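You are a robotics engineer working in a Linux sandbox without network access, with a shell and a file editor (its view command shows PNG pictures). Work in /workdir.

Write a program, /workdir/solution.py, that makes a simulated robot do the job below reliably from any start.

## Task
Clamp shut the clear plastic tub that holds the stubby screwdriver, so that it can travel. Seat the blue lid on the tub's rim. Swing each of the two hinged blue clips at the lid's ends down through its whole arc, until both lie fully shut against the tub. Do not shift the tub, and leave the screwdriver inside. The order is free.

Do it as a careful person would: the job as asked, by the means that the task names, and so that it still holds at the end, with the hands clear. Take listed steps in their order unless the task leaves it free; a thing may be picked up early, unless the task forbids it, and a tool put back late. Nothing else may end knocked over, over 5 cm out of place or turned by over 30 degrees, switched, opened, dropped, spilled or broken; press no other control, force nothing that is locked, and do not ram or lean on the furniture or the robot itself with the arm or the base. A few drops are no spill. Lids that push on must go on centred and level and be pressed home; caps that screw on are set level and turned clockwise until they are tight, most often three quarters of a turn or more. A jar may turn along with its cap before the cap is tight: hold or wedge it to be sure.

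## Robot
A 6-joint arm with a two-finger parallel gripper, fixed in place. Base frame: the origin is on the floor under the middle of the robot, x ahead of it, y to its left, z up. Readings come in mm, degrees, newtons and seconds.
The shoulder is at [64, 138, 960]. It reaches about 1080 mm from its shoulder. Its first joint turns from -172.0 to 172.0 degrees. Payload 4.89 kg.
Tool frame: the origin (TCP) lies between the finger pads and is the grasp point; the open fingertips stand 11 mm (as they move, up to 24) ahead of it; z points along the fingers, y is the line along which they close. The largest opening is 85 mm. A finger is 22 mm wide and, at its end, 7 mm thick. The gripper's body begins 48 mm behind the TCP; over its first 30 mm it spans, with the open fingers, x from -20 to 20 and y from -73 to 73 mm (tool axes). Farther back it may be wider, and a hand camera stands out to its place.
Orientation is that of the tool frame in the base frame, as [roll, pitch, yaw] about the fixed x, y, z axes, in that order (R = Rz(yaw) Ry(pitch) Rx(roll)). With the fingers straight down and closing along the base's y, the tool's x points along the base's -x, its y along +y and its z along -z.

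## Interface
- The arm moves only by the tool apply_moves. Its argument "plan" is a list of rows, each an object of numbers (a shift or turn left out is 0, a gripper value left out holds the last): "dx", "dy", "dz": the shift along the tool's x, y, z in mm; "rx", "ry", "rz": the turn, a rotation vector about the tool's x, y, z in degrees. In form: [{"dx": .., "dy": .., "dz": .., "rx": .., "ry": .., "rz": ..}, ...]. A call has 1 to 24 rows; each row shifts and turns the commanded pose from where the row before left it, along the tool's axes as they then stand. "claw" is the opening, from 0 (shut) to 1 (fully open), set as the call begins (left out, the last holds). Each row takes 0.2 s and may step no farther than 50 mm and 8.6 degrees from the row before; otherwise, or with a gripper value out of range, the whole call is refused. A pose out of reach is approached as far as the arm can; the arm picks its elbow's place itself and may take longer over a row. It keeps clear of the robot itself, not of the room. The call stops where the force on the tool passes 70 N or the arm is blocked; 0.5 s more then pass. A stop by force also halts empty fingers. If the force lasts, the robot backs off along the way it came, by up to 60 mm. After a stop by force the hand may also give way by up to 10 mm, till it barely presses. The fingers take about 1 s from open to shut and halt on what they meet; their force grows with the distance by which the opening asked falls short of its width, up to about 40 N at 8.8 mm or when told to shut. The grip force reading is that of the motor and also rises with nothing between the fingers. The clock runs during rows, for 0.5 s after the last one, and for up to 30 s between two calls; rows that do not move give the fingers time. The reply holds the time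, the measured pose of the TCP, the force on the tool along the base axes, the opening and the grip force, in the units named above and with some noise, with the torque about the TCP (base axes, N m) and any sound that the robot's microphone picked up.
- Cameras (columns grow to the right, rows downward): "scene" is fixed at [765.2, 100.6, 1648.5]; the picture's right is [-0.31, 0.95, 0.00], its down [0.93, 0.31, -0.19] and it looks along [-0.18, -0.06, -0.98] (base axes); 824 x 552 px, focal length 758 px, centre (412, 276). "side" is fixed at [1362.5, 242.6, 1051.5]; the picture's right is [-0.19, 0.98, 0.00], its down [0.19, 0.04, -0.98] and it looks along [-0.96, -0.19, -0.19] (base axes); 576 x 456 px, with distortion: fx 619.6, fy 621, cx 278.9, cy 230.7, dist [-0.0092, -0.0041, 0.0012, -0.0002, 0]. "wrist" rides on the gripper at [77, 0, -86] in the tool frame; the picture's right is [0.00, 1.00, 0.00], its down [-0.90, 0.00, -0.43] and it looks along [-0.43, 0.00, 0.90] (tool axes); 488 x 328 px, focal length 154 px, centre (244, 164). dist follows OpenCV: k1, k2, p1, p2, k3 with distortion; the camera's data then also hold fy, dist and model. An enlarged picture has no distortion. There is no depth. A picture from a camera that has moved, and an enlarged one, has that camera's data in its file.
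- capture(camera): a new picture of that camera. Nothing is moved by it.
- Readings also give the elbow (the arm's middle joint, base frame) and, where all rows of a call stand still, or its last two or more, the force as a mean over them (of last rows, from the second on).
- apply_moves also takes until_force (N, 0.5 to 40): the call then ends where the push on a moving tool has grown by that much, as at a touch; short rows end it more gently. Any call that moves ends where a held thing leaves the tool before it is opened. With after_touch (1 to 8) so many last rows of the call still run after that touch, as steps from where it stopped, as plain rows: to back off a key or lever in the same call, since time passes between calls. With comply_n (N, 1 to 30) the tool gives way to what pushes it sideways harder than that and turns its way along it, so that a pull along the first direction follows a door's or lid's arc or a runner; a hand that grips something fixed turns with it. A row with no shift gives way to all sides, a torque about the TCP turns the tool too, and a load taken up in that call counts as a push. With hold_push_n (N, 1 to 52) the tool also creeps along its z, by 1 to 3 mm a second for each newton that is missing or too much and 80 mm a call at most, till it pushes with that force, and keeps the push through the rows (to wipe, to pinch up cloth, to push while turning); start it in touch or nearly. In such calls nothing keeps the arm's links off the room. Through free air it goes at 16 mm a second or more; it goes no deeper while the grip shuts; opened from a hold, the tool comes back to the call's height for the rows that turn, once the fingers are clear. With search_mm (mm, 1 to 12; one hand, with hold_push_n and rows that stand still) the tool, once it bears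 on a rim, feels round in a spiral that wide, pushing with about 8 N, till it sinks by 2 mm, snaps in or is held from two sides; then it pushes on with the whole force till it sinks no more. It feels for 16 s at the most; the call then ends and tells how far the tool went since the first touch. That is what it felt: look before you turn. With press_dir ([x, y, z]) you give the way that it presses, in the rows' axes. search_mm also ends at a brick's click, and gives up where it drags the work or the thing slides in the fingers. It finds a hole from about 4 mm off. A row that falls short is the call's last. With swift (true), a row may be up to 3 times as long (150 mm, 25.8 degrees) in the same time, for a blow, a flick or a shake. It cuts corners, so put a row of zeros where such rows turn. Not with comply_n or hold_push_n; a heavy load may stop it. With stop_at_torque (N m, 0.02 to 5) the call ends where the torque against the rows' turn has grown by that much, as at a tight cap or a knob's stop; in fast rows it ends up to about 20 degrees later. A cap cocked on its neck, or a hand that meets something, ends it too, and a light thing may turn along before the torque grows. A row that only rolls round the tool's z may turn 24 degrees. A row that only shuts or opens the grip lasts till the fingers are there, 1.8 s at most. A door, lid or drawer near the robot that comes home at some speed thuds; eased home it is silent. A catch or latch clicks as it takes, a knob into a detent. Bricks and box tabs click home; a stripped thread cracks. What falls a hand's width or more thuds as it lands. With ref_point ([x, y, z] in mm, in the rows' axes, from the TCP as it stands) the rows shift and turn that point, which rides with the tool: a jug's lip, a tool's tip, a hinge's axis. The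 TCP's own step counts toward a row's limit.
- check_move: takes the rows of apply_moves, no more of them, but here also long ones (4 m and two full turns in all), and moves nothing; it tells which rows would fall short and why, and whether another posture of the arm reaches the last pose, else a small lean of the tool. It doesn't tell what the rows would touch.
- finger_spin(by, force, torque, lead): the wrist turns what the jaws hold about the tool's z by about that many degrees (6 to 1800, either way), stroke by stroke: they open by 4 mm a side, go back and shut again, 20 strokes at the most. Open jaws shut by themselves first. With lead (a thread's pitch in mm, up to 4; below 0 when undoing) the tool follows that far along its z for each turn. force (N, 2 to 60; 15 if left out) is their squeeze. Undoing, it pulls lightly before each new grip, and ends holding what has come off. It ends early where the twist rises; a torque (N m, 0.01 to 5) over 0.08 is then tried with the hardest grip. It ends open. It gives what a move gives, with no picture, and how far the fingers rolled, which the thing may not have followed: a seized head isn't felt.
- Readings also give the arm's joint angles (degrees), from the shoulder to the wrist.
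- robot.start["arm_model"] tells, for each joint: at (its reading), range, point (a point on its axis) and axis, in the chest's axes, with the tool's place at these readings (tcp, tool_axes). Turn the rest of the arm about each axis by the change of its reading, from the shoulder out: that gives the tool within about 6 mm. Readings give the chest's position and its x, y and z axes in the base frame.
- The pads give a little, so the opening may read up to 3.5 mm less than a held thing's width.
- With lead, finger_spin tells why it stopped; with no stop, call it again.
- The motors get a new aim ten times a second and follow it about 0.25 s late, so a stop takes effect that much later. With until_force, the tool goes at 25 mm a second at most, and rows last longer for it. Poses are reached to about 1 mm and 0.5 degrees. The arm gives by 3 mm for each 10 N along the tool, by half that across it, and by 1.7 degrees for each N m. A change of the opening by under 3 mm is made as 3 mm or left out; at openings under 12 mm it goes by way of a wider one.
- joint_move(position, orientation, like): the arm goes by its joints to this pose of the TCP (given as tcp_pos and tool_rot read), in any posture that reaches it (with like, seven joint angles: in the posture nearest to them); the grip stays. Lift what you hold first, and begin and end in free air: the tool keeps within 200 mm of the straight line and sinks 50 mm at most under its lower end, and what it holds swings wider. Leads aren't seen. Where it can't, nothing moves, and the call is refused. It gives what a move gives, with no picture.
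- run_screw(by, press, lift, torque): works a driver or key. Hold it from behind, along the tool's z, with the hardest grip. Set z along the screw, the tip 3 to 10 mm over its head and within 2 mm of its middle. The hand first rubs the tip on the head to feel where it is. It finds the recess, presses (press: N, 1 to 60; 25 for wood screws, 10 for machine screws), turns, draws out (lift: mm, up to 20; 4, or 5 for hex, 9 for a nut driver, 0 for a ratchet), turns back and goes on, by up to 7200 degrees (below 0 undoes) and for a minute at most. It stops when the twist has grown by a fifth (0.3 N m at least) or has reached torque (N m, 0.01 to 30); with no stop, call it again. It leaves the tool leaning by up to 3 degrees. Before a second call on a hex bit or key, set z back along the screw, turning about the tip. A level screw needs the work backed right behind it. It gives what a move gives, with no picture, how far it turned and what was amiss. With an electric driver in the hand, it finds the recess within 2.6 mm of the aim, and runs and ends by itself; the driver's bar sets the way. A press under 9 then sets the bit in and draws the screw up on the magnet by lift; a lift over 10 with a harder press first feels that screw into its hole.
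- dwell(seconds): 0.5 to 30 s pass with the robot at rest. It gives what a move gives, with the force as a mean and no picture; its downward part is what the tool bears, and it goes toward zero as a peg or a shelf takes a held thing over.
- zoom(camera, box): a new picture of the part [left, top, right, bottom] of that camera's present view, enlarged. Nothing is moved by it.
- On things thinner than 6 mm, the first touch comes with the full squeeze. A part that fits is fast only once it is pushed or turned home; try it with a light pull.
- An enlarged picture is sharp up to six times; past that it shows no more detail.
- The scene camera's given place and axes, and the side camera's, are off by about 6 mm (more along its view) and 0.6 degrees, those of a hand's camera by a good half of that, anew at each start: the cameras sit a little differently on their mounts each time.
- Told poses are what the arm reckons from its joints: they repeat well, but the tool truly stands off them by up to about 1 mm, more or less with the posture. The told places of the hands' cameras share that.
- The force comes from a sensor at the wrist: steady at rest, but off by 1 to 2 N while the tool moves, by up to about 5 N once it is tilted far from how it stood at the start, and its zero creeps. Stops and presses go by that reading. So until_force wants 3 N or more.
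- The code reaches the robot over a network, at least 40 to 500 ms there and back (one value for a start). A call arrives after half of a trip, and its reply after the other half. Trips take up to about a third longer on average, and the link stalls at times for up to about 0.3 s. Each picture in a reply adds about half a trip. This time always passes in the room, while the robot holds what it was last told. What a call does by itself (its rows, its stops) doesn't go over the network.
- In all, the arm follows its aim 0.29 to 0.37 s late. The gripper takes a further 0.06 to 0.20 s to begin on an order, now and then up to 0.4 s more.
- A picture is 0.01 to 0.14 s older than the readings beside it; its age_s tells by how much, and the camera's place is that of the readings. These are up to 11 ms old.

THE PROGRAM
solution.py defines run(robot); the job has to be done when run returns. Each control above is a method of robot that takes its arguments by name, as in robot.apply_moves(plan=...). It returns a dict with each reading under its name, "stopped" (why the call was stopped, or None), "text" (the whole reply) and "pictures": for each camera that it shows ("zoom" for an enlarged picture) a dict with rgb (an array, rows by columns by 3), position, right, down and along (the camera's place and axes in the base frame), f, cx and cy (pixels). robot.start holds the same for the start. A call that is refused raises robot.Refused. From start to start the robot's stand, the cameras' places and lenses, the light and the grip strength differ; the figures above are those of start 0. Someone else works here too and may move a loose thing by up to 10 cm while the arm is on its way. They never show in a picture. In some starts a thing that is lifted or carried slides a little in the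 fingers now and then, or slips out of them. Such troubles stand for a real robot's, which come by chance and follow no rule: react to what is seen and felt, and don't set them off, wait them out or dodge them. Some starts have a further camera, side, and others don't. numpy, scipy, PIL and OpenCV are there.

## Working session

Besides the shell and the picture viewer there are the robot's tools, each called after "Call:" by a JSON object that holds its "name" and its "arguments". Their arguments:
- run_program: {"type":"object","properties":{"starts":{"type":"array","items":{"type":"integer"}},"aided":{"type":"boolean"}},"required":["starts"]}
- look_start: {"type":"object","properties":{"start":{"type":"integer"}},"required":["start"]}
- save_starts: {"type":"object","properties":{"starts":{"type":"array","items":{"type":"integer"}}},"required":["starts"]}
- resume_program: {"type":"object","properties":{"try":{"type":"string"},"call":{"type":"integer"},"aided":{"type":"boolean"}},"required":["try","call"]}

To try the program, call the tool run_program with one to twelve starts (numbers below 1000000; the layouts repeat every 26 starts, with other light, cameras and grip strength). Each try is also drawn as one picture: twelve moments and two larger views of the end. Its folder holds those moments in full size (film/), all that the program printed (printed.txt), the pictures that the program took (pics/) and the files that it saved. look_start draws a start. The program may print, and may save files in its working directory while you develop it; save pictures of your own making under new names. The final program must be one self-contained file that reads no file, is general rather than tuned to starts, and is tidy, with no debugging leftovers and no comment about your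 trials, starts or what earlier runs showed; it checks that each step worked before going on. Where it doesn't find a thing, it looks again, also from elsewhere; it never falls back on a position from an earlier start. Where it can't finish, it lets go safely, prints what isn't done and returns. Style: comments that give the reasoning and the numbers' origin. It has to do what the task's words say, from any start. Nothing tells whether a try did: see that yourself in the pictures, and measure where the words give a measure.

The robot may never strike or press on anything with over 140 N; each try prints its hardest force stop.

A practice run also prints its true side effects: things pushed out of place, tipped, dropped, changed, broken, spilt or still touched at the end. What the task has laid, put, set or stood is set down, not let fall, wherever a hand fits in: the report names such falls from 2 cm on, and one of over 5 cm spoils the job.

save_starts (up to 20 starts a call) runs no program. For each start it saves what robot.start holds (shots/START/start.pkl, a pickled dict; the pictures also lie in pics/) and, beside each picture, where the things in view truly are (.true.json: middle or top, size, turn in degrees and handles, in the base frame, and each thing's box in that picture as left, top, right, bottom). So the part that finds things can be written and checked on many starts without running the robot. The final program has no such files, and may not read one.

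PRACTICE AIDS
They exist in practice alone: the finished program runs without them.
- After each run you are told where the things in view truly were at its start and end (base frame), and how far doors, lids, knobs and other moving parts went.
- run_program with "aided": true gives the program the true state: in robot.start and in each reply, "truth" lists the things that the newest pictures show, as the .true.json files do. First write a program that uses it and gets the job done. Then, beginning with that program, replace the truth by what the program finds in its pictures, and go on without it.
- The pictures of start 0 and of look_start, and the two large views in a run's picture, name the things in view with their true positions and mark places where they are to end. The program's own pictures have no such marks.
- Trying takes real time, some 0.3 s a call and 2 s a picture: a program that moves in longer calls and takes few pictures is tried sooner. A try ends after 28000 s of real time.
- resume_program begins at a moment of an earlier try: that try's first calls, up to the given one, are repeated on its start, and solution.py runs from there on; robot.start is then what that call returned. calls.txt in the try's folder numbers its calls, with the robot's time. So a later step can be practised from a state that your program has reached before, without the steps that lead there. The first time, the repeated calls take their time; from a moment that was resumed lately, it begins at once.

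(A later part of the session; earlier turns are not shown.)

```bash
cd /workdir; ls; wc -l dev/main.py dev/dbg.py; cat dev/main.py
```

```text
dev
pics
runs
shots
solution.py
start0
  731 dev/main.py
   31 dev/dbg.py
  762 total
"""Put the blue lid on the clear tub and swing both of its clips shut.

The lid is wider than the gripper opens, so it is carried by one of its clips:
the clip's open detent is stiff enough to hold the lid nearly level. The plug
under the lid has only about 1 mm of play in the tub, so the wrist camera is
first calibrated on the lid, and then measures both the tub and the lid in hand.

Poses are 4 x 4 matrices in the base frame, in mm; angles are in degrees.
  lid:  origin in the middle of its top, x towards a clip, z up
  tub:  origin in the middle of its mouth, x towards an end, z up
  hand: the tool frame turned over, so that z is up and the camera is on the -x side
"""
from collections import namedtuple
from itertools import chain

import cv2
import numpy as np
from scipy.ndimage import gaussian_filter1d, map_coordinates
from scipy.optimize import least_squares
from scipy.spatial.transform import Rotation

# The parts, measured in enlarged pictures.
LID_HALF = (84.0, 46.0)
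LID_HEIGHT = 7.0            # a 3 mm plate on a 4 mm plug
PLATE = 3.0
HINGE = (85.5, -1.5)        # x and z of a clip's axis
CLIP_LENGTH = 20.0
CLIP_WIDTH = 44.0
CLIP_OPEN = 100.0           # 0 is shut, hanging straight down
TUB_HALF = (77.3, 42.2)
TUB_HEIGHT = 60.0

# The fingers. Their tips advance as they close.
FINGER_HALF = 11.0
FINGER_ROUND = 4.0          # radius of a fingertip's corners
CLAW_ASTRIDE = 0.7          # 60 mm: 8 mm of room on each side of a clip
TIP_ASTRIDE = 19.2          # tips ahead of the TCP at that opening
TIP_SHUT = 24.0

# The pads take a clip by its sides, 2.5 mm clear of the plate's end. This height
# leaves the tips 1.5 mm above the bench once they have closed.
GRIP = (LID_HALF[0] + FINGER_HALF + 2.5, 0.0, 16.5)
LOOK_HEIGHT = 125.0         # from here the whole lid shows clear of the fingers
SURVEY_HEIGHT = 240.0       # from here the camera takes in half a metre to each side
CARRY_GAP = 24.0            # plug over rim: room for the lid to sag by 7 degrees more
MAX_YAW = 140.0             # leaves the last joint (175) room for the arm's own bearing
SHOULDER = (64.0, 138.0, 960.0)
ROW_TIME = 0.2


class Setback(Exception):
    """A step didn't work; the scene has to be looked at afresh."""


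# ---------------------------------------------------------------- geometry

def pose(x=0.0, y=0.0, z=0.0, roll=0.0, pitch=0.0, yaw=0.0):
    matrix = np.eye(4)
    matrix[:3, :3] = Rotation.from_euler('xyz', [roll, pitch, yaw], degrees=True).as_matrix()
    matrix[:3, 3] = x, y, z
    return matrix


def numbers(matrix):
    """The inverse of pose(): x, y, z, roll, pitch, yaw."""
    return np.r_[matrix[:3, 3], Rotation.from_matrix(matrix[:3, :3]).as_euler('xyz', degrees=True)]


def apply(matrix, points):
    return np.asarray(points, float) @ matrix[:3, :3].T + matrix[:3, 3]


def yaw_of(matrix):
    return numbers(matrix)[5]


def tilt_of(matrix):
    return np.degrees(np.arccos(np.clip(matrix[2, 2], -1, 1)))


def level(matrix, z):
    return pose(*matrix[:2, 3], z, yaw=yaw_of(matrix))


def both_ends(matrix):
    return [matrix, matrix @ pose(yaw=180)]


def end_towards(matrix, yaw):
    """Lid and tub are the same at both ends: take the frame nearest to this yaw."""
    usable = [end for end in both_ends(matrix) if abs(yaw_of(end)) <= MAX_YAW]
    return min(usable, key=lambda end: abs(yaw_of(end) - yaw))


def corners(half_x, half_y, z=0.0):
    return np.array([[a * half_x, b * half_y, z] for a in (1, -1) for b in (1, -1)])


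def clip_point(angle, radius, lift):
    """x and z of a point `radius` along a clip at this angle and `lift` off its middle plane."""
    sin, cos = np.sin(np.radians(angle)), np.cos(np.radians(angle))
    return HINGE[0] + radius * sin + lift * cos, HINGE[1] - radius * cos + lift * sin


TURN_OVER = pose(pitch=180)
LID_WITH_CLIPS = corners(HINGE[0] + CLIP_LENGTH, LID_HALF[1])


# ---------------------------------------------------------------- vision

class View:
    """A distortion-free picture with its camera. `mount` corrects the camera's given pose."""

    def __init__(self, picture, mount=np.eye(4)):
        self.given = np.eye(4)
        axes = np.column_stack([picture[name] for name in ('right', 'down', 'along')])
        self.given[:3, :3] = Rotation.from_matrix(axes).as_matrix()
        self.given[:3, 3] = picture['position']
        self.mount = mount
        self.focal = picture['f']
        self.centre = np.array([picture['cx'], picture['cy']]) - 0.5
        rgb = cv2.GaussianBlur(picture['rgb'].astype(np.float32), (0, 0), 0.7)
        red, blue = rgb[..., 0], rgb[..., 2]
        self.size = np.array(red.shape[::-1])
        self.light = rgb.mean(axis=2)
        # Blue minus red mixes linearly in a blurred edge, so it places the lid's outline best.
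        self.blueness = (blue - red) / 100
        # Clear plastic makes the yellow wood paler; as a ratio, that ignores shadows.
        self.paleness = np.log((blue + 8) / (red + 8))
        # Wood and grey things stay under 0.25 in any light; the lid is over 0.5.
        self.is_blue = (self.paleness > 0.35) & (blue > rgb[..., 1])

    @property
    def camera(self):
        return self.given @ self.mount

    def project(self, points):
        seen = apply(np.linalg.inv(self.camera), points)
        return self.centre + self.focal * seen[..., :2] / np.maximum(seen[..., 2:], 1.0)

    def rays(self, pixels):
        flat = (np.asarray(pixels, float) - self.centre) / self.focal
        return np.column_stack([flat, np.ones(len(flat))]) @ self.camera[:3, :3].T


def sample(image, pixels):
    """Interpolated values, NaN outside the picture."""
    return map_coordinates(image.astype(np.float32, copy=False), [pixels[..., 1], pixels[..., 0]],
                           order=1, cval=np.nan)


Outline = namedtuple('Outline', 'points outward along channel min_step thickness')
Fit = namedtuple('Fit', 'pose support')


def outline(edges, channel, min_step, thickness):
    """Points 4 mm apart on edges (axis, distance, from, to, z), mirrored to all four quadrants."""
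    points, outward, along = [], [], []
    for axis, distance, start, stop, z in edges:
        for normal in (np.eye(3)[axis], -np.eye(3)[axis]):
            for tangent in (np.eye(3)[1 - axis], -np.eye(3)[1 - axis]):
                for run_length in np.arange(start + 2, stop, 4):
                    points.append(distance * normal + run_length * tangent + [0, 0, z])
                    outward.append(normal)
                    along.append(tangent)
    return Outline(np.array(points), np.array(outward), np.array(along), channel, min_step, thickness)


# The lid's rounded edge shows 0.5 mm under its top; clips and fingers hide the middle of its ends.
LID = outline([(1, LID_HALF[1], 0, 81, -0.5), (0, LID_HALF[0], 28, 44, -0.5)], 'blueness', 0.08, 2.0)
# Seen from above, each of these edges of the tub is paler on its inner side.
TUB = outline([(1, TUB_HALF[1], 0, 75, 0), (0, TUB_HALF[0], 28, 40, 0),                 # rim
               (0, 83.6, 0, 23, -3),                                                    # lugs
               (1, TUB_HALF[1], 0, 72, -58), (0, TUB_HALF[0], 0, 36, -58)],             # floor
              'paleness', 0.015, 0.0)


class Edges:
    """Where a picture shows an outline, sought within `reach` pixels of where it is expected."""

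    def __init__(self, view, shape, guess, reach):
        # On a side that faces the camera, the silhouette is the plate's lower edge.
        eye = apply(np.linalg.inv(guess), view.camera[:3, 3])
        facing = ((eye - shape.points) * shape.outward).sum(axis=1) > 0
        points = shape.points - np.outer(facing, [0, 0, shape.thickness])
        at = view.project(apply(guess, points))
        along = view.project(apply(guess, points + shape.along)) - at
        outward = view.project(apply(guess, points + shape.outward)) - at
        normal = along[:, ::-1] * [1, -1] / np.maximum(np.linalg.norm(along, axis=1, keepdims=True), 1e-9)
        normal *= np.sign((normal * outward).sum(axis=1))[:, None]

        offsets = np.arange(-reach - 2, reach + 2.1, 0.5)
        strip = (at[:, None, None] + offsets[:, None, None] * normal[:, None, None]
                 + np.linspace(-2, 2, 5)[:, None] * along[:, None, None])
        profile = sample(getattr(view, shape.channel), strip).mean(axis=2)
        fall = np.nan_to_num(-2 * gaussian_filter1d(profile, 1.2, axis=1, order=1, truncate=3))
        peak = fall[:, 4:-4].argmax(axis=1) + 4
        before, top, after = (fall[np.arange(len(peak)), peak + step] for step in (-1, 0, 1))
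        offset = offsets[peak] + 0.25 * (before - after) / np.minimum(before - 2 * top + after, -1e-9)

        in_picture = ((at > 6) & (at < view.size - 7)).all(axis=1)
        found = in_picture & (top > shape.min_step) & (top >= before) & (top >= after)
        at_end = shape.outward[:, 0] != 0
        self.view, self.at_end = view, at_end[found]
        self.expected = np.sum(in_picture & at_end), np.sum(in_picture & ~at_end)
        self.points, self.normal = points[found], normal[found]
        self.pixels = (at + offset[:, None] * normal)[found]

    def misses(self, guess):
        return ((self.view.project(apply(guess, self.points)) - self.pixels) * self.normal).sum(axis=1)

    def support(self, guess):
        """The share of the ends in view, or of the sides if less, that lies within a pixel of an edge."""
        hits = np.abs(self.misses(guess)) < 1.0
        return min(np.sum(hits & self.at_end) / max(self.expected[0], 8),
                   np.sum(hits & ~self.at_end) / max(self.expected[1], 30))


def fit_outline(view, shape, guess, reaches, free=(0, 1, 2, 3, 4, 5)):
    """Pull a pose onto the picture's edges, changing only the `free` ones of its six numbers."""
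    free = list(free)
    for reach in reaches:
        edges = Edges(view, shape, guess, reach)
        if len(edges.points) < 20:
            return Fit(guess, 0.0)

        def moved(change, start=guess):
            full = np.zeros(6)
            full[free] = change
            return start @ pose(*full)

        # The faint pull towards no change only settles what the picture leaves open.
        change = least_squares(lambda c: np.r_[edges.misses(moved(c)), c / 20], np.zeros(len(free)),
                               loss='soft_l1', f_scale=reach / 8, max_nfev=30).x
        guess = moved(change)
    return Fit(guess, edges.support(guess))


def fit_mount(views, lid):
    """The wrist camera's true seat, from views of a lying lid between which only the wrist turned."""
    values = np.r_[np.zeros(6), numbers(lid)[[0, 1, 2, 5]]]

    def unpack(trial):
        for view in views:
            view.mount = pose(*trial[:6])
        return pose(*trial[6:9], yaw=trial[9])

    for reach in (20, 8, 3, 3):
        edges = [Edges(view, LID, unpack(values), reach) for view in views]

        def misses(trial):
            lying = unpack(trial)
            # The camera is said to be off by some 3 mm and 0.4 degrees.
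            return np.concatenate([e.misses(lying) for e in edges] + [trial[:3] / 3, trial[3:6] / 0.4])

        values = least_squares(misses, values, loss='soft_l1', f_scale=reach / 8, max_nfev=30).x
    lid = unpack(values)
    return views[0].mount, Fit(lid, min(e.support(lid) for e in edges))


def clip_angle(view, lid):
    """The angle of the clip at this end of the lid, from how far out the blue reaches."""
    angles = np.arange(-20.0, CLIP_OPEN + 1)
    x, z = clip_point(angles, CLIP_LENGTH, 1.0)
    tips = np.array([np.column_stack([x, np.full_like(x, y), z]) for y in np.linspace(-16, 16, 9)])
    profile = sample(view.blueness, view.project(apply(lid, tips))).mean(axis=0)
    if np.isnan(profile).any():
        return np.nan
    if shows_open_clip(view, lid):
        return CLIP_OPEN
    return angles[np.argmax(profile < (profile[0] + profile[-1]) / 2)]


def shows_open_clip(view, lid):
    x, z = clip_point(CLIP_OPEN, CLIP_LENGTH - 4, 1.0)
    spots = view.project(apply(lid, [[x, y, z] for y in np.linspace(-16, 16, 9)]))
    return np.nan_to_num(sample(view.is_blue, spots)).mean() > 0.6


def find_lid(view):
    """The pose of the blue patch that has the lid's outline and an open clip, or None."""
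    mask = cv2.morphologyEx(view.is_blue.astype(np.uint8), cv2.MORPH_OPEN, np.ones((3, 3), np.uint8))
    contours = cv2.findContours(mask, cv2.RETR_EXTERNAL, cv2.CHAIN_APPROX_NONE)[0]
    guesses = []
    for contour in sorted(contours, key=cv2.contourArea, reverse=True)[:6]:
        rays = view.rays(contour[:, 0])
        if cv2.contourArea(contour) < 300 or rays[:, 2].max() > -0.2:
            continue
        # Lay the patch on a level plane 100 mm under the camera; the lid's size then gives its depth.
        flat = (rays[:, :2] * -100 / rays[:, 2:]).astype(np.float32)
        middle, sides, turn = cv2.minAreaRect(flat)
        if not 1.4 < max(sides) / min(sides) < 4.0:
            continue
        place = np.r_[middle, -100] * 2 * LID_HALF[1] / min(sides) + view.camera[:3, 3]
        guesses.append((pose(*place, yaw=turn + 90 * (sides[1] > sides[0])),
                        max(6.0, np.sqrt(cv2.contourArea(contour)) / 6)))
    # A lid that has fallen may lean on the tub, so tilted guesses follow the level one.
    best = Fit(None, 0.6)
    for roll, pitch in ((0, 0), (0, 25), (0, -25), (35, 0), (-35, 0)):
        for guess, reach in guesses:
            fit = fit_outline(view, LID, guess @ pose(roll=roll, pitch=pitch), (reach, reach, reach / 2, 4, 3))
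            if fit.support > best.support and any(shows_open_clip(view, end) for end in both_ends(fit.pose)):
                best = fit
        if best.support > 0.85:
            break
    return best.pose


def find_tub(view, bench, around, radius):
    """A rough pose of the tub, or None: a pale rectangle of its floor's size with a dark handle in it."""
    cell = 2.0
    steps = np.arange(-radius - 100, radius + 100 + cell, cell)
    x, y = np.meshgrid(steps + around[0], steps + around[1])
    pixels = view.project(np.dstack([x, y, np.full_like(x, bench)]))
    paleness = sample(view.paleness, pixels)
    light = sample(np.where(view.is_blue, np.nan, view.light), pixels)
    middle = (len(steps) - 1) / 2
    half_x, half_y = (int(round(half / cell)) for half in TUB_HALF)

    # The handle (55 x 35 mm) is far darker than what lies round it, and isn't blue.
    known = np.isfinite(light).astype(np.float32)
    mean_light = cv2.blur(np.nan_to_num(light), (41, 41)) / np.maximum(cv2.blur(known, (41, 41)), 1e-3)
    dark = cv2.blur(np.nan_to_num(light, nan=255.0), (11, 11)) < 0.75 * mean_light
    near_handle = cv2.dilate(dark.astype(np.uint8), np.ones((51, 51), np.uint8))
    near_handle[cv2.blur(known, (41, 41)) < 0.8] = 0

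    best, best_score = None, 0.05
    for yaw in np.arange(-90.0, 90.0, 3.0):
        turn = cv2.getRotationMatrix2D((middle, middle), yaw, 1.0)
< truncated lines 340-442 >
...e        # where the lid last lay flat on the bench
        self.grip = None            # the lid in the hand's frame while it is held
        self.failed_clip = None     # where a grasp last failed
        self.to_do = ['seat the lid', 'shut the first clip', 'shut the second clip']

    # -- looking

    def scene_view(self):
        # An enlarged picture has no distortion, even one of the whole view.
        box = [0, 0, *map(int, self.overview.size)]
        return View(self.robot.zoom(camera='scene', box=box)['pictures']['zoom'])

    def wrist_view(self, points=None, margin=25):
        """A wrist picture, enlarged round these points with a margin in pixels."""
        low, high = np.zeros(2), self.wrist.size
        if points is not None:
            self.wrist.given, self.wrist.mount = self.hand.pose @ self.camera_in_hand, self.mount
            pixels = self.wrist.project(points)
            # Keep the picture's shape, sliding the box inside it.
            share = np.clip(((np.ptp(pixels.clip(low, high), axis=0) + 2 * margin) / high).max(), 0.25, 1.0)
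            middle = (pixels.clip(low, high).min(axis=0) + pixels.clip(low, high).max(axis=0)) / 2
            low = np.clip(middle - share * high / 2, 0, (1 - share) * high)
            high = low + share * high
        box = [int(value) for value in np.r_[low, high]]
        return View(self.robot.zoom(camera='wrist', box=box)['pictures']['zoom'], self.mount)

    def wide_views(self):
        """Ever new views of the bench, for as long as the caller finds nothing in them."""
        height = self.home[2, 3] if self.bench is None else self.bench + SURVEY_HEIGHT
        yield self.scene_view()
        self.hand.rise_to(height)
        yield self.wrist_view()
        # A fan in front of the robot at two thirds of its reach; this also clears the scene camera's view.
        for bearing in (10, 40, -20):
            self.hand.move(pose(yaw=bearing) @ pose(680, 0, height), claw=1.0)
            yield self.scene_view()
            yield self.wrist_view()

    def look_at_lid(self, rough, yaw):
        """A close view from straight above the lid's middle, and the lid's pose in it (or None)."""
        self.hand.move(pose(*rough[:3, 3] + [0, 0, LOOK_HEIGHT], yaw=yaw), claw=1.0)
        view = self.wrist_view(apply(rough, LID_WITH_CLIPS), margin=15)
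        return view, find_lid(view)

    def locate_lid(self, yaw):
        for wide in self.wide_views():
            rough = find_lid(wide)
            if rough is None or not within_reach(rough):
                continue
            # The far view's depth is uncertain and the lid may be moved meanwhile: look again on the way down.
            self.hand.move(pose(*rough[:3, 3] + [0, 0, SURVEY_HEIGHT], yaw=yaw), claw=1.0)
            rough = find_lid(self.wrist_view(rough[:3, 3] + corners(200, 200), margin=0))
            if rough is not None:
                view, lid = self.look_at_lid(rough, yaw)
                if lid is not None:
                    return view, lid
        raise Setback('the lid is nowhere to be seen')

    def calibrate(self):
        """Turn the wrist above the lid. Whatever seems to turn along is the camera's own error."""
        view, lid = self.locate_lid(yaw=90)
        views, over = [view], self.hand.aim[:3, 3]
        for yaw in (0, -90):
            self.hand.move(pose(*over, yaw=yaw))
            views.append(self.wrist_view(apply(lid, LID_WITH_CLIPS), margin=15))
        mount, fit = fit_mount(views, lid)
        if fit.support < 0.85:
            raise Setback('the views of the lid disagree')
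        self.mount, self.bench = mount, fit.pose[2, 3] - LID_HEIGHT
        return fit.pose

    def locate_tub(self, lid):
        sightings = (find_tub(view, self.bench, lid[:2, 3], 450)
                     for view in chain([self.overview], self.wide_views()))
        for rough in chain([self.tub], sightings):
            for _ in range(3):
                if rough is None or not within_reach(rough):
                    break
                # With the camera over the tub's inside, the whole rim stands out against the bench.
                towards_lid = (lid - rough)[:2, 3]
                rough = end_towards(rough, np.degrees(np.arctan2(towards_lid[1], towards_lid[0])))
                self.hand.move(rough @ pose(52, 0, 105), claw=1.0)
                view = self.wrist_view(apply(rough, corners(*TUB_HALF)))
                found = find_tub(view, self.bench, rough[:2, 3], 40)
                if found is not None and np.linalg.norm((found - rough)[:2, 3]) < 25:
                    fit = fit_outline(view, TUB, found, (6, 4, 3, 3), free=(0, 1, 5))
                    if fit.support > 0.6:
                        return fit.pose
                # It may have been moved since it was sighted.
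                rough = find_tub(self.wrist_view(), self.bench, rough[:2, 3], 120)
        raise Setback('the tub is nowhere to be seen')

    def track_lid(self, expected, reach):
        """The lid's pose from the end of it that shows while the hand is at a clip."""
        view = self.wrist_view(apply(expected, corners(*LID_HALF)), margin=12)
        fit = fit_outline(view, LID, expected, (reach, reach / 2, 4, 3))
        if fit.support < 0.7:
            raise Setback('the lid is not where it was expected')
        return fit.pose

    def lies_on_bench(self, lid):
        return tilt_of(lid) < 2 and abs(lid[2, 3] - self.bench - LID_HEIGHT) < 3

    def is_seated(self, lid):
        """A plug that has caught on the rim holds some corner 4 mm high; allow half of that."""
        heights = apply(lid, corners(*TUB_HALF))[:, 2] - (self.bench + TUB_HEIGHT + PLATE)
        return heights.max() < 2.0 and heights.min() > -3.0

    # -- taking the lid

    def choose_clip(self, lid):
        """The end of the lid where the fingers have room, by choice the one away from the tub."""
        def merit(end):
            tips = apply(end @ pose(*GRIP), corners(FINGER_HALF, 37, -TIP_ASTRIDE))
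            in_tub = apply(np.linalg.inv(self.tub), tips)
            beside_tub = (np.abs(in_tub[:, :2]) - TUB_HALF).max(axis=1)
            room = min(tips[:, 2].min() - self.bench, np.maximum(in_tub[:, 2], beside_tub - 6).min())
            failed = self.failed_clip is not None and np.linalg.norm(tips.mean(axis=0) - self.failed_clip) < 40
            return not failed, min(room, 0.0), beside_tub.min()

        return max((end for end in both_ends(lid) if abs(yaw_of(end)) <= MAX_YAW), key=merit)

    def feel_bench(self, lid):
        """Turning the wrist can't show the camera's error in height; a touch on the bench does."""
        if not self.hand.move(lid @ pose(*GRIP) @ pose(z=-25), speed=10, until_force=4):
            raise Setback('no bench under the lid')
        self.hand.move(pose(z=5) @ self.hand.aim)
        lid = self.track_lid(lid, reach=8)      # so the fingers were on the bench, not on the lid
        error = self.hand.pose[2, 3] - 5 - TIP_ASTRIDE - self.bench
        shift = pose(z=error)
        given = self.hand.pose @ self.camera_in_hand
        self.mount = np.linalg.inv(given) @ shift @ given @ self.mount
        self.bench, self.bench_felt, self.tub = self.bench + error, True, shift @ self.tub
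        return shift @ lid

    def pick_lid(self, lid):
        lid = self.choose_clip(lid)
        over = lid @ pose(*GRIP) @ pose(z=35)
        self.hand.move(pose(z=max(self.bench + LOOK_HEIGHT - over[2, 3], 20)) @ over, claw=CLAW_ASTRIDE)
        self.failed_clip = apply(lid, [GRIP[0], 0, 0])
        if self.hand.move(over, speed=25, until_force=6):
            raise Setback('something is in the way above the clip')
        lid = self.track_lid(lid, reach=16)
        if not self.bench_felt:
            lid = self.feel_bench(lid)
        if self.lies_on_bench(lid):
            lid = self.lid_rest = level(lid, self.bench + LID_HEIGHT)
        self.hand.move(lid @ pose(*GRIP), speed=15, until_force=4)
        self.hand.set_claw(0.0)
        if not self.hand.holds_clip:
            raise Setback('the fingers missed the clip')
        lid = self.track_lid(lid, reach=16)
        self.grip, self.failed_clip = np.linalg.inv(self.hand.pose) @ lid, None
        return lid

    # -- carrying it

    def held_lid(self):
        """Measure the lid in the hand: it sags on its hinge and may slide in the fingers."""
        if not self.hand.holds_clip:
            raise Setback('the lid slipped out of the fingers')
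        lid = self.track_lid(self.hand.pose @ self.grip, reach=24)
        self.grip = np.linalg.inv(self.hand.pose) @ lid
        return lid

    def carry(self, goal, speed=100.0, **options):
        self.hand.move(goal @ np.linalg.inv(self.grip), speed, **options)
        return self.held_lid()

    @property
    def carry_height(self):
        return self.bench + TUB_HEIGHT + CARRY_GAP + LID_HEIGHT

    def seat_lid(self, lid):
        highest = apply(lid, LID_WITH_CLIPS)[:, 2].max()
        lid = self.carry(level(lid, max(self.carry_height, highest + 10)), speed=70)
        seat = end_towards(self.tub, yaw_of(lid)) @ pose(z=PLATE)
        self.carry(level(seat, self.carry_height))

        # The far end leads by 1 degree (3 mm), so that it is surely down when the held end is.
        far_end_first = pose(x=TUB_HALF[0]) @ pose(pitch=-1) @ pose(x=-TUB_HALF[0])
        # A miss is mostly the arm's scatter; after that, try round the spot by the plug's play.
        for nudge in ((0, 0), (0, 0), (0.8, 0), (-0.8, 0), (0, 0.8), (0, -0.8)):
            goal = seat @ pose(*nudge) @ far_end_first
            self.carry(pose(z=15) @ goal, speed=40)
            self.carry(pose(z=10) @ goal, speed=40)
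            if self.is_seated(self.carry(pose(z=-1.5) @ goal, speed=6, until_force=3)):
                self.let_go()
                return seat
            if tilt_of(self.grip) > 15:
                break
        raise Setback('the plug does not go into the tub')

    def let_go(self):
        self.hand.set_claw(CLAW_ASTRIDE)
        self.grip = None
        self.hand.rise_to(self.bench + LOOK_HEIGHT + 30)

    def back_off(self):
        """Leave the hand empty and clear of everything, setting the lid back on the bench if it is held."""
        if self.grip is not None and self.hand.holds_clip:
            lid, to_hand = self.hand.pose @ self.grip, np.linalg.inv(self.grip)
            rest = end_towards(self.lid_rest, yaw_of(lid))
            self.hand.move(level(lid, max(self.carry_height, lid[2, 3])) @ to_hand, speed=70)
            self.hand.move(level(rest, self.carry_height) @ to_hand, speed=100)
            self.hand.move(pose(z=-3) @ rest @ to_hand, speed=15, until_force=4)
        if self.bench is not None:
            self.let_go()

    # -- clamping

    def press_home(self, lid):
        """Press the lid's middle with shut fingers, which also shows that it doesn't rock or sink."""
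        on_lid = lid @ pose(z=TIP_SHUT, yaw=yaw_of(self.hand.aim) - yaw_of(lid))
        self.hand.move(pose(z=12) @ on_lid, speed=100, claw=0.0)
        touched = self.hand.move(pose(z=-10) @ on_lid, speed=8, until_force=12)
        if not touched or abs(self.hand.pose[2, 3] - on_lid[2, 3]) > 3:
            raise Setback('the lid does not feel seated')
        self.hand.move(pose(z=25) @ on_lid)

    def swing_clip(self, lid, facing, last_angle):
        """Walk a corner of the shut fingertips round the hinge, 14 mm from it.

        The clip leaves its detent at about 4 N, straight down, then swings freely and
        springs shut from 25 degrees, so the loose tub is hardly pushed sideways.
        """
        def hand_at(angle):
            x, z = clip_point(angle, 14.0, 1.0 + FINGER_ROUND)
            return lid @ pose(x + FINGER_HALF - FINGER_ROUND, 0, z + TIP_SHUT - FINGER_ROUND) @ facing

        start = hand_at(CLIP_OPEN + 15)
        self.hand.move(pose(z=20) @ start, claw=0.0)
        self.hand.move(start, speed=50)
        self.hand.follow([hand_at(angle) for angle in np.linspace(CLIP_OPEN + 10, last_angle, 20)], until_force=15)
        away = pose(*8 * lid[:3, 0]) @ self.hand.aim
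        self.hand.move(away, speed=40)
        self.hand.move(pose(z=45) @ away)

    def inspect_end(self, lid, facing):
        """Look from just outside the hinge, where any gap of the clip shows. Returns the lid and the angle."""
        camera = lid @ pose(HINGE[0] + 15) @ facing
        self.hand.move(camera @ pose(-self.camera_in_hand[0, 3], 0, 70), claw=1.0)
        view = self.wrist_view(apply(lid @ pose(LID_HALF[0] - 15), corners(40, LID_HALF[1])), margin=10)
        fit = fit_outline(view, LID, lid, (12, 6, 3), free=(0, 1, 5))
        if fit.support < 0.7:
            raise Setback('the lid is no longer where it was seated')
        return fit.pose, clip_angle(view, fit.pose)

    def shut_clip(self, lid):
        """Shut the clip at this end of the lid, with the wrist turned as it already is."""
        facing = pose(yaw=0 if lid[:3, 0] @ self.hand.aim[:3, 0] > 0 else 180)
        for last_angle in (12, 5, 0):
            self.swing_clip(lid, facing, last_angle)
            lid, angle = self.inspect_end(lid, facing)
            if angle < 8:       # the picture gives the angle to about 3 degrees
                return lid
        raise Setback(f'a clip stays open by {angle:.0f} degrees')

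    # -- all of it

    def attempt(self):
        lid = self.calibrate() if self.bench is None else self.locate_lid(yaw_of(self.hand.aim))[1]
        if not self.is_seated(lid):
            # A lid that lies on the tub or leans on it hides the rim; then the last measurement has to do.
            if self.tub is None or self.lies_on_bench(lid):
                self.tub = self.locate_tub(lid)
            seat = self.seat_lid(self.pick_lid(lid))
            lid = self.look_at_lid(seat, yaw_of(seat))[1]
            if lid is None or not self.is_seated(lid):
                raise Setback('the lid did not stay seated')
        lid = level(end_towards(lid, yaw_of(self.hand.aim)), self.bench + TUB_HEIGHT + PLATE)
        self.press_home(lid)
        self.to_do = self.to_do[-2:]
        lid = self.shut_clip(lid)
        self.to_do = self.to_do[-1:]
        self.shut_clip(lid @ pose(yaw=180))
        self.to_do = []
        self.hand.rise_to(self.bench + SURVEY_HEIGHT)


def within_reach(thing):
    return np.linalg.norm(thing[:3, 3] - SHOULDER) < 980


def run(robot):
    job = Job(robot)
    for _ in range(8):
        try:
            job.attempt()
            print('The lid is seated and both clips are shut.')
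            return
        except (Setback, robot.Refused) as trouble:
            print(f'Setback: {trouble}')
        for _ in range(2):      # a second go, should the lid be lost while it is being set down
            try:
                job.back_off()
                break
            except (Setback, robot.Refused) as trouble:
                print(f'While backing off: {trouble}')
    print('Not done:', ', '.join(job.to_do))
```

```bash
cd /workdir; cat dev/dbg.py; ls runs runs/012_start2; cat runs/012_start2/trace.txt; cat runs/012_start2/printed.txt
```

```text
# ---- development trace
def _trace():
    import sys
    np.set_printoptions(precision=1, suppress=True, linewidth=200)
    out = open('trace.txt', 'w')
    def log(*a): print(*a, file=out, flush=True)
    def fmt(x):
        if isinstance(x, np.ndarray) and x.shape == (4, 4): return str(numbers(x))
        if isinstance(x, tuple): return ' '.join(fmt(y) for y in x)
        if isinstance(x, View): return 'view'
        if isinstance(x, float): return f'{x:.2f}'
        return str(x)
    def wrap(owner, name):
        f = owner[name] if isinstance(owner, dict) else getattr(owner, name)
        def g(*a, **k):
            try: r = f(*a, **k)
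            except Setback as e:
                log(name, 'SETBACK', e); raise
            if name == 'follow':
                d = a[0].reading
                log('   move', d['time_s'], numbers(a[0].pose), 'F', d['ft_force'], d['gripper_width'], (d['stopped'] or '')[:60], [l for l in d['text'].split('\n') if 'heard' in l] or '')
            else: log(name, fmt(r))
            return r
        if isinstance(owner, dict): owner[name] = g
        else: setattr(owner, name, g)
    for n in ('fit_outline', 'fit_mount', 'find_tub', 'clip_angle'): wrap(globals(), n)
    for n in ('locate_tub', 'feel_bench', 'pick_lid', 'is_seated', 'seat_lid', 'attempt'): wrap(Job, n)
    wrap(Hand, 'follow')
_trace()
runs:
003_start0
004_start0
005_start0
006_start0
007_start0
008_start0
009_start0
010_start1
010_start14
010_start16
010_start18
010_start19
010_start2
010_start21
010_start3
011_start0
012_start2

runs/012_start2:
calls.txt
film
film.png
pics
printed.txt
solution.py
trace.txt
fit_outline [745.7  40.1 768.5  -0.4   0.1  90.4] 1.00
   move 4.5 [ 745.4   40.4 1008.4    0.1   -0.2   90. ] F [-1.3, -0.3, 0.4] 85.3  
fit_outline [743.3  54.8 758.4  -0.1  -0.   89.9] 1.00
   move 6.6 [743.2  55.3 883.7   0.1  -0.2  90. ] F [0.1, -0.5, 1.0] 85.3  
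fit_outline [742.8  54.4 758.3  -0.2  -0.   89.9] 1.00
   move 11.0 [743.2  55.1 884.1  -0.1   0.    0. ] F [-1.1, 0.1, 0.2] 85.3  
   move 15.3 [743.4  55.2 883.8   0.3  -0.1 -89.9] F [-0.4, 0.1, 0.3] 85.3  
fit_mount [ 2.  -6.1 -0.2 -0.2  0.1 -0. ] [740.3  49.8 755.9   0.    0.   89.9] 1.00
is_seated False
find_tub [772.3 295.8 808.9   0.    0.  -90. ]
   move 18.8 [772.3 244.6 913.7   0.2  -0.1 -89.8] F [-0.5, -0.5, 0.6] 85.3  
find_tub [772.3 299.8 808.9   0.    0.  -90. ]
fit_outline [770.7 299.9 808.9   0.    0.  -90.1] 1.00
locate_tub [770.7 299.9 808.9   0.    0.  -90.1]
   move 22.4 [740.5 -47.5 873.5  -0.2   0.1 -90.3] F [-0.3, 0.7, 0.5] 59.2  
   move 26.0 [740.3 -47.8 807.7  -0.1   0.1 -90.3] F [-1.0, 0.1, 0.6] 59.2  
fit_outline [740.2  50.3 755.6   0.1  -0.2 -90.1] 1.00
   move 30.4 [740.1 -47.8 779.6   0.3  -0.3 -90.3] F [-0.3, -0.2, 1.2] 59.2 stopped in row 16: the force on the tool changed by as much  
   move 31.6 [740.1 -47.8 784.7   0.4  -0.3 -90.3] F [-0.2, 0.4, 0.0] 59.2  
fit_outline [740.4  50.2 755.5   0.   -0.2 -90.1] 1.00
feel_bench [740.4  50.2 767.    0.   -0.2 -90.1]
   move 32.8 [740.3 -46.9 783.8  -0.2   0.1 -89.8] F [-0.4, 0.0, 0.6] 59.2  
   move 34.9 [740.3 -47.1 784.   -0.2   0.1 -89.8] F [-0.6, -0.1, 0.4] 44.1  
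fit_outline [740.5  50.  767.1   0.1  -0.2 -90.1] 0.98
pick_lid [740.5  50.  767.1   0.1  -0.2 -90.1]
   move 37.9 [740.5 -47.2 867.8  -0.6   0.4 -89.8] F [0.2, 1.0, -0.8] 44.1  
fit_outline [740.5  50.  848.7  -0.2  -1.7 -90.1] 1.00
   move 42.7 [769.6 201.6 867.8  -0.1   2.1 -89.8] F [-0.1, -0.4, -0.4] 44.1  
fit_outline [769.8 299.8 851.5   0.3   0.  -90.1] 1.00
   move 44.3 [770.6 201.8 855.2  -0.4   1.  -89.8] F [0.2, 0.4, 0.0] 44.1  
fit_outline [770.8 299.3 837.   -0.   -1.  -90.1] 1.00
   move 45.6 [770.6 201.9 850.7  -0.4   1.  -89.8] F [-0.5, 1.0, -0.2] 44.1  
fit_outline [770.9 299.6 832.5  -0.2  -1.  -90.1] 1.00
   move 48.7 [770.7 202.6 840.1  -0.4   1.1 -89.8] F [-0.4, 0.5, 1.5] 44.1 stopped in row 10: the force on the tool changed by as much  
fit_outline [770.8 300.  823.1   0.   -0.1 -90.1] 1.00
is_seated True
   move 50.3 [770.7 202.6 840.1  -0.4   1.1 -89.8] F [-0.5, 0.3, 1.2] 59.7  ['heard: snap']
   move 51.8 [769.9 202.6 915.3  -0.4   1.1 -89.8] F [0.0, 0.3, -0.2] 59.7  
seat_lid [770.7 299.9 823.5   0.    0.  -90.1]
   move 53.6 [770.4 300.  948.    0.2   0.1 -89.9] F [-0.6, 0.0, 0.2] 85.3  
fit_outline [770.8 300.  823.1  -0.2   0.2  89.9] 1.00
is_seated True
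   move 56.0 [770.5 300.1 859.6   0.1   0.1 -89.9] F [0.1, 0.2, 0.7] 0.0  
   move 59.4 [770.4 300.1 847.5   0.1   0.1 -89.9] F [0.2, 0.2, 1.4] 0.0 stopped in row 14: the force on the tool changed by as much  
   move 60.5 [770.7 299.4 871.7   0.2   0.1 -89.9] F [0.0, 0.1, 0.0] 0.0  
   move 62.3 [770.7 196.4 872.7  -0.1  -0.1 -90.3] F [-0.3, 0.7, -0.2] 0.0  
   move 63.8 [770.4 196.8 852.1  -0.1  -0.1 -90.3] F [-0.8, 0.4, 0.3] 0.0  
   move 68.6 [770.9 200.1 829.5  -0.2  -0.2 -90.3] F [-0.1, 0.3, 0.2] 0.0  ['heard: click']
   move 69.7 [770.9 192.5 829.4  -0.1  -0.1 -90.3] F [-0.1, 0.6, 0.3] 0.0  
   move 70.9 [770.5 191.6 874.7  -0.1  -0.1 -90.3] F [0.1, -0.2, -0.5] 0.0  
   move 72.2 [770.7 122.8 893.4   0.    0.1 -89.9] F [-0.6, 0.4, -0.1] 84.7  
fit_outline [770.6 300.1 823.5   0.    0.  -90. ] 0.80
clip_angle -1.00
   move 75.6 [769.8 402.9 871.7  -0.1  -0.1 -90. ] F [-0.6, -0.1, 0.0] 0.0  
   move 76.9 [770.6 403.1 852.5  -0.1  -0.1 -90. ] F [-0.2, 0.7, 0.5] 0.0  
   move 81.7 [769.9 399.8 829.7  -0.1  -0.  -90. ] F [0.1, 0.6, 0.9] 0.0  ['heard: click']
   move 82.8 [770.  408.  829.6  -0.1  -0.1 -90. ] F [-0.6, -0.3, 0.7] 0.0  
   move 84.0 [769.6 408.1 874.7   0.   -0.  -90. ] F [0.1, 0.2, -0.2] 0.0  
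   move 85.5 [771.3 324.5 893.4   0.2   0.2 -89.9] F [-0.2, 1.0, 0.1] 85.3  
fit_outline [770.7 299.7 823.5   0.    0.   90. ] 1.00
clip_angle -4.00
   move 87.5 [ 771.   324.6 1000.1    0.2    0.1  -89.9] F [-0.3, -0.1, 0.1] 85.3  
attempt None
The lid is seated and both clips are shut.
```

```bash
cd /workdir; sed -n 335,445p dev/main.py
```

```text
            step = cv2.blur(step, length)
            sides += [np.roll(step, half, axis), -np.roll(step, -half, axis)]
        score = (np.min(sides, axis=0) + np.mean(sides, axis=0)) / 2
        score *= cv2.warpAffine(near_handle, turn, paleness.shape, flags=cv2.INTER_NEAREST)
        row, column = np.unravel_index(score.argmax(), score.shape)
        if score[row, column] > best_score:
            best_score = score[row, column]
            best = (pose(around[0], around[1], bench + TUB_HEIGHT, yaw=yaw)
                    @ pose((column - middle) * cell, (row - middle) * cell))
    return best


# ---------------------------------------------------------------- motion

class Hand:
    """Moves the hand to poses given in the base frame."""

    def __init__(self, robot):
        self.robot = robot
        self.reading = robot.start
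        self.aim = self.pose

    @property
    def pose(self):
        return pose(*self.reading['tcp_pos'], *self.reading['tool_rot']) @ TURN_OVER

    @property
    def holds_clip(self):
        # The pads give, so the opening may read up to 3.5 mm short.
        return abs(self.reading['gripper_width'] - CLIP_WIDTH) < 4 and self.reading['grasp_force'] > 10

    def heard(self, sound):
        return sound in self.reading['text'].partition('heard')[2]

    def follow(self, poses, **options):
        """One row for each pose. True if a touch that was watched for ended the move."""
        rows, previous = [], self.aim
        for goal in poses:
            step = TURN_OVER @ np.linalg.inv(previous) @ goal @ TURN_OVER
            turn = Rotation.from_matrix(step[:3, :3]).as_rotvec(degrees=True)
            rows.append(dict(zip(('dx', 'dy', 'dz', 'rx', 'ry', 'rz'), map(float, np.r_[step[:3, 3], turn]))))
            previous = goal
        self.reading = self.robot.apply_moves(plan=rows, **options)
        stopped = self.reading['stopped']
        error = np.linalg.inv(previous) @ self.pose
        if stopped or np.linalg.norm(error[:3, 3]) > 6:
            self.aim = self.pose
            if stopped and 'until_force' in options:
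                return True
            raise Setback(stopped or 'the arm fell short of its goal')
        # Each move ends with a fresh scatter of about 0.4 mm. Trusting a reading only
        # in part averages that out instead of adding it to the next move.
        self.aim = previous @ pose(*0.4 * numbers(error))
        return False

    def move(self, goal, speed=180.0, **options):
        """A straight move, eased in and out unless it is feeling for a touch.

        Going by roll, pitch and yaw keeps the wrist from turning through its limit.
        """
        start, end = numbers(self.aim), numbers(goal)
        rows = max(np.linalg.norm((end - start)[:3]) / (speed * ROW_TIME),
                   np.linalg.norm((end - start)[3:]) / 8.0, 1.0)
        eased = 'until_force' not in options
        if eased:
            rows *= 1.5         # the peak of the eased speed over its mean
        calls = int(np.ceil(rows / 24))
        shares = np.linspace(0, 1, int(np.ceil(rows / calls)) + 1)[1:]
        if eased:
            shares = shares ** 2 * (3 - 2 * shares)
        for call in range(calls):
            if self.follow([pose(*start + (end - start) * (call + share) / calls) for share in shares], **options):
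                return True
        return False

    def set_claw(self, opening):
        self.follow([self.aim], claw=opening)

    def rise_to(self, z):
        if self.aim[2, 3] < z - 5:
            self.move(pose(z=z - self.aim[2, 3]) @ self.aim)


# ---------------------------------------------------------------- the job

class Job:
    def __init__(self, robot):
        self.robot = robot
        self.hand = Hand(robot)
        self.home = self.hand.pose
        self.overview = View(robot.start['pictures']['scene'])
        self.wrist = View(robot.start['pictures']['wrist'])
        self.camera_in_hand = np.linalg.inv(self.home) @ self.wrist.given
        self.mount = np.eye(4)
        self.bench = None           # its height, known once the camera is calibrated
        self.bench_felt = False
        self.tub = None
        self.lid_rest = None        # where the lid last lay flat on the bench
        self.grip = None            # the lid in the hand's frame while it is held
        self.failed_clip = None     # where a grasp last failed
        self.to_do = ['seat the lid', 'shut the first clip', 'shut the second clip']

    # -- looking

    def scene_view(self):
        # An enlarged picture has no distortion, even one of the whole view.
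        box = [0, 0, *map(int, self.overview.size)]
        return View(self.robot.zoom(camera='scene', box=box)['pictures']['zoom'])

    def wrist_view(self, points=None, margin=25):
        """A wrist picture, enlarged round these points with a margin in pixels."""
```

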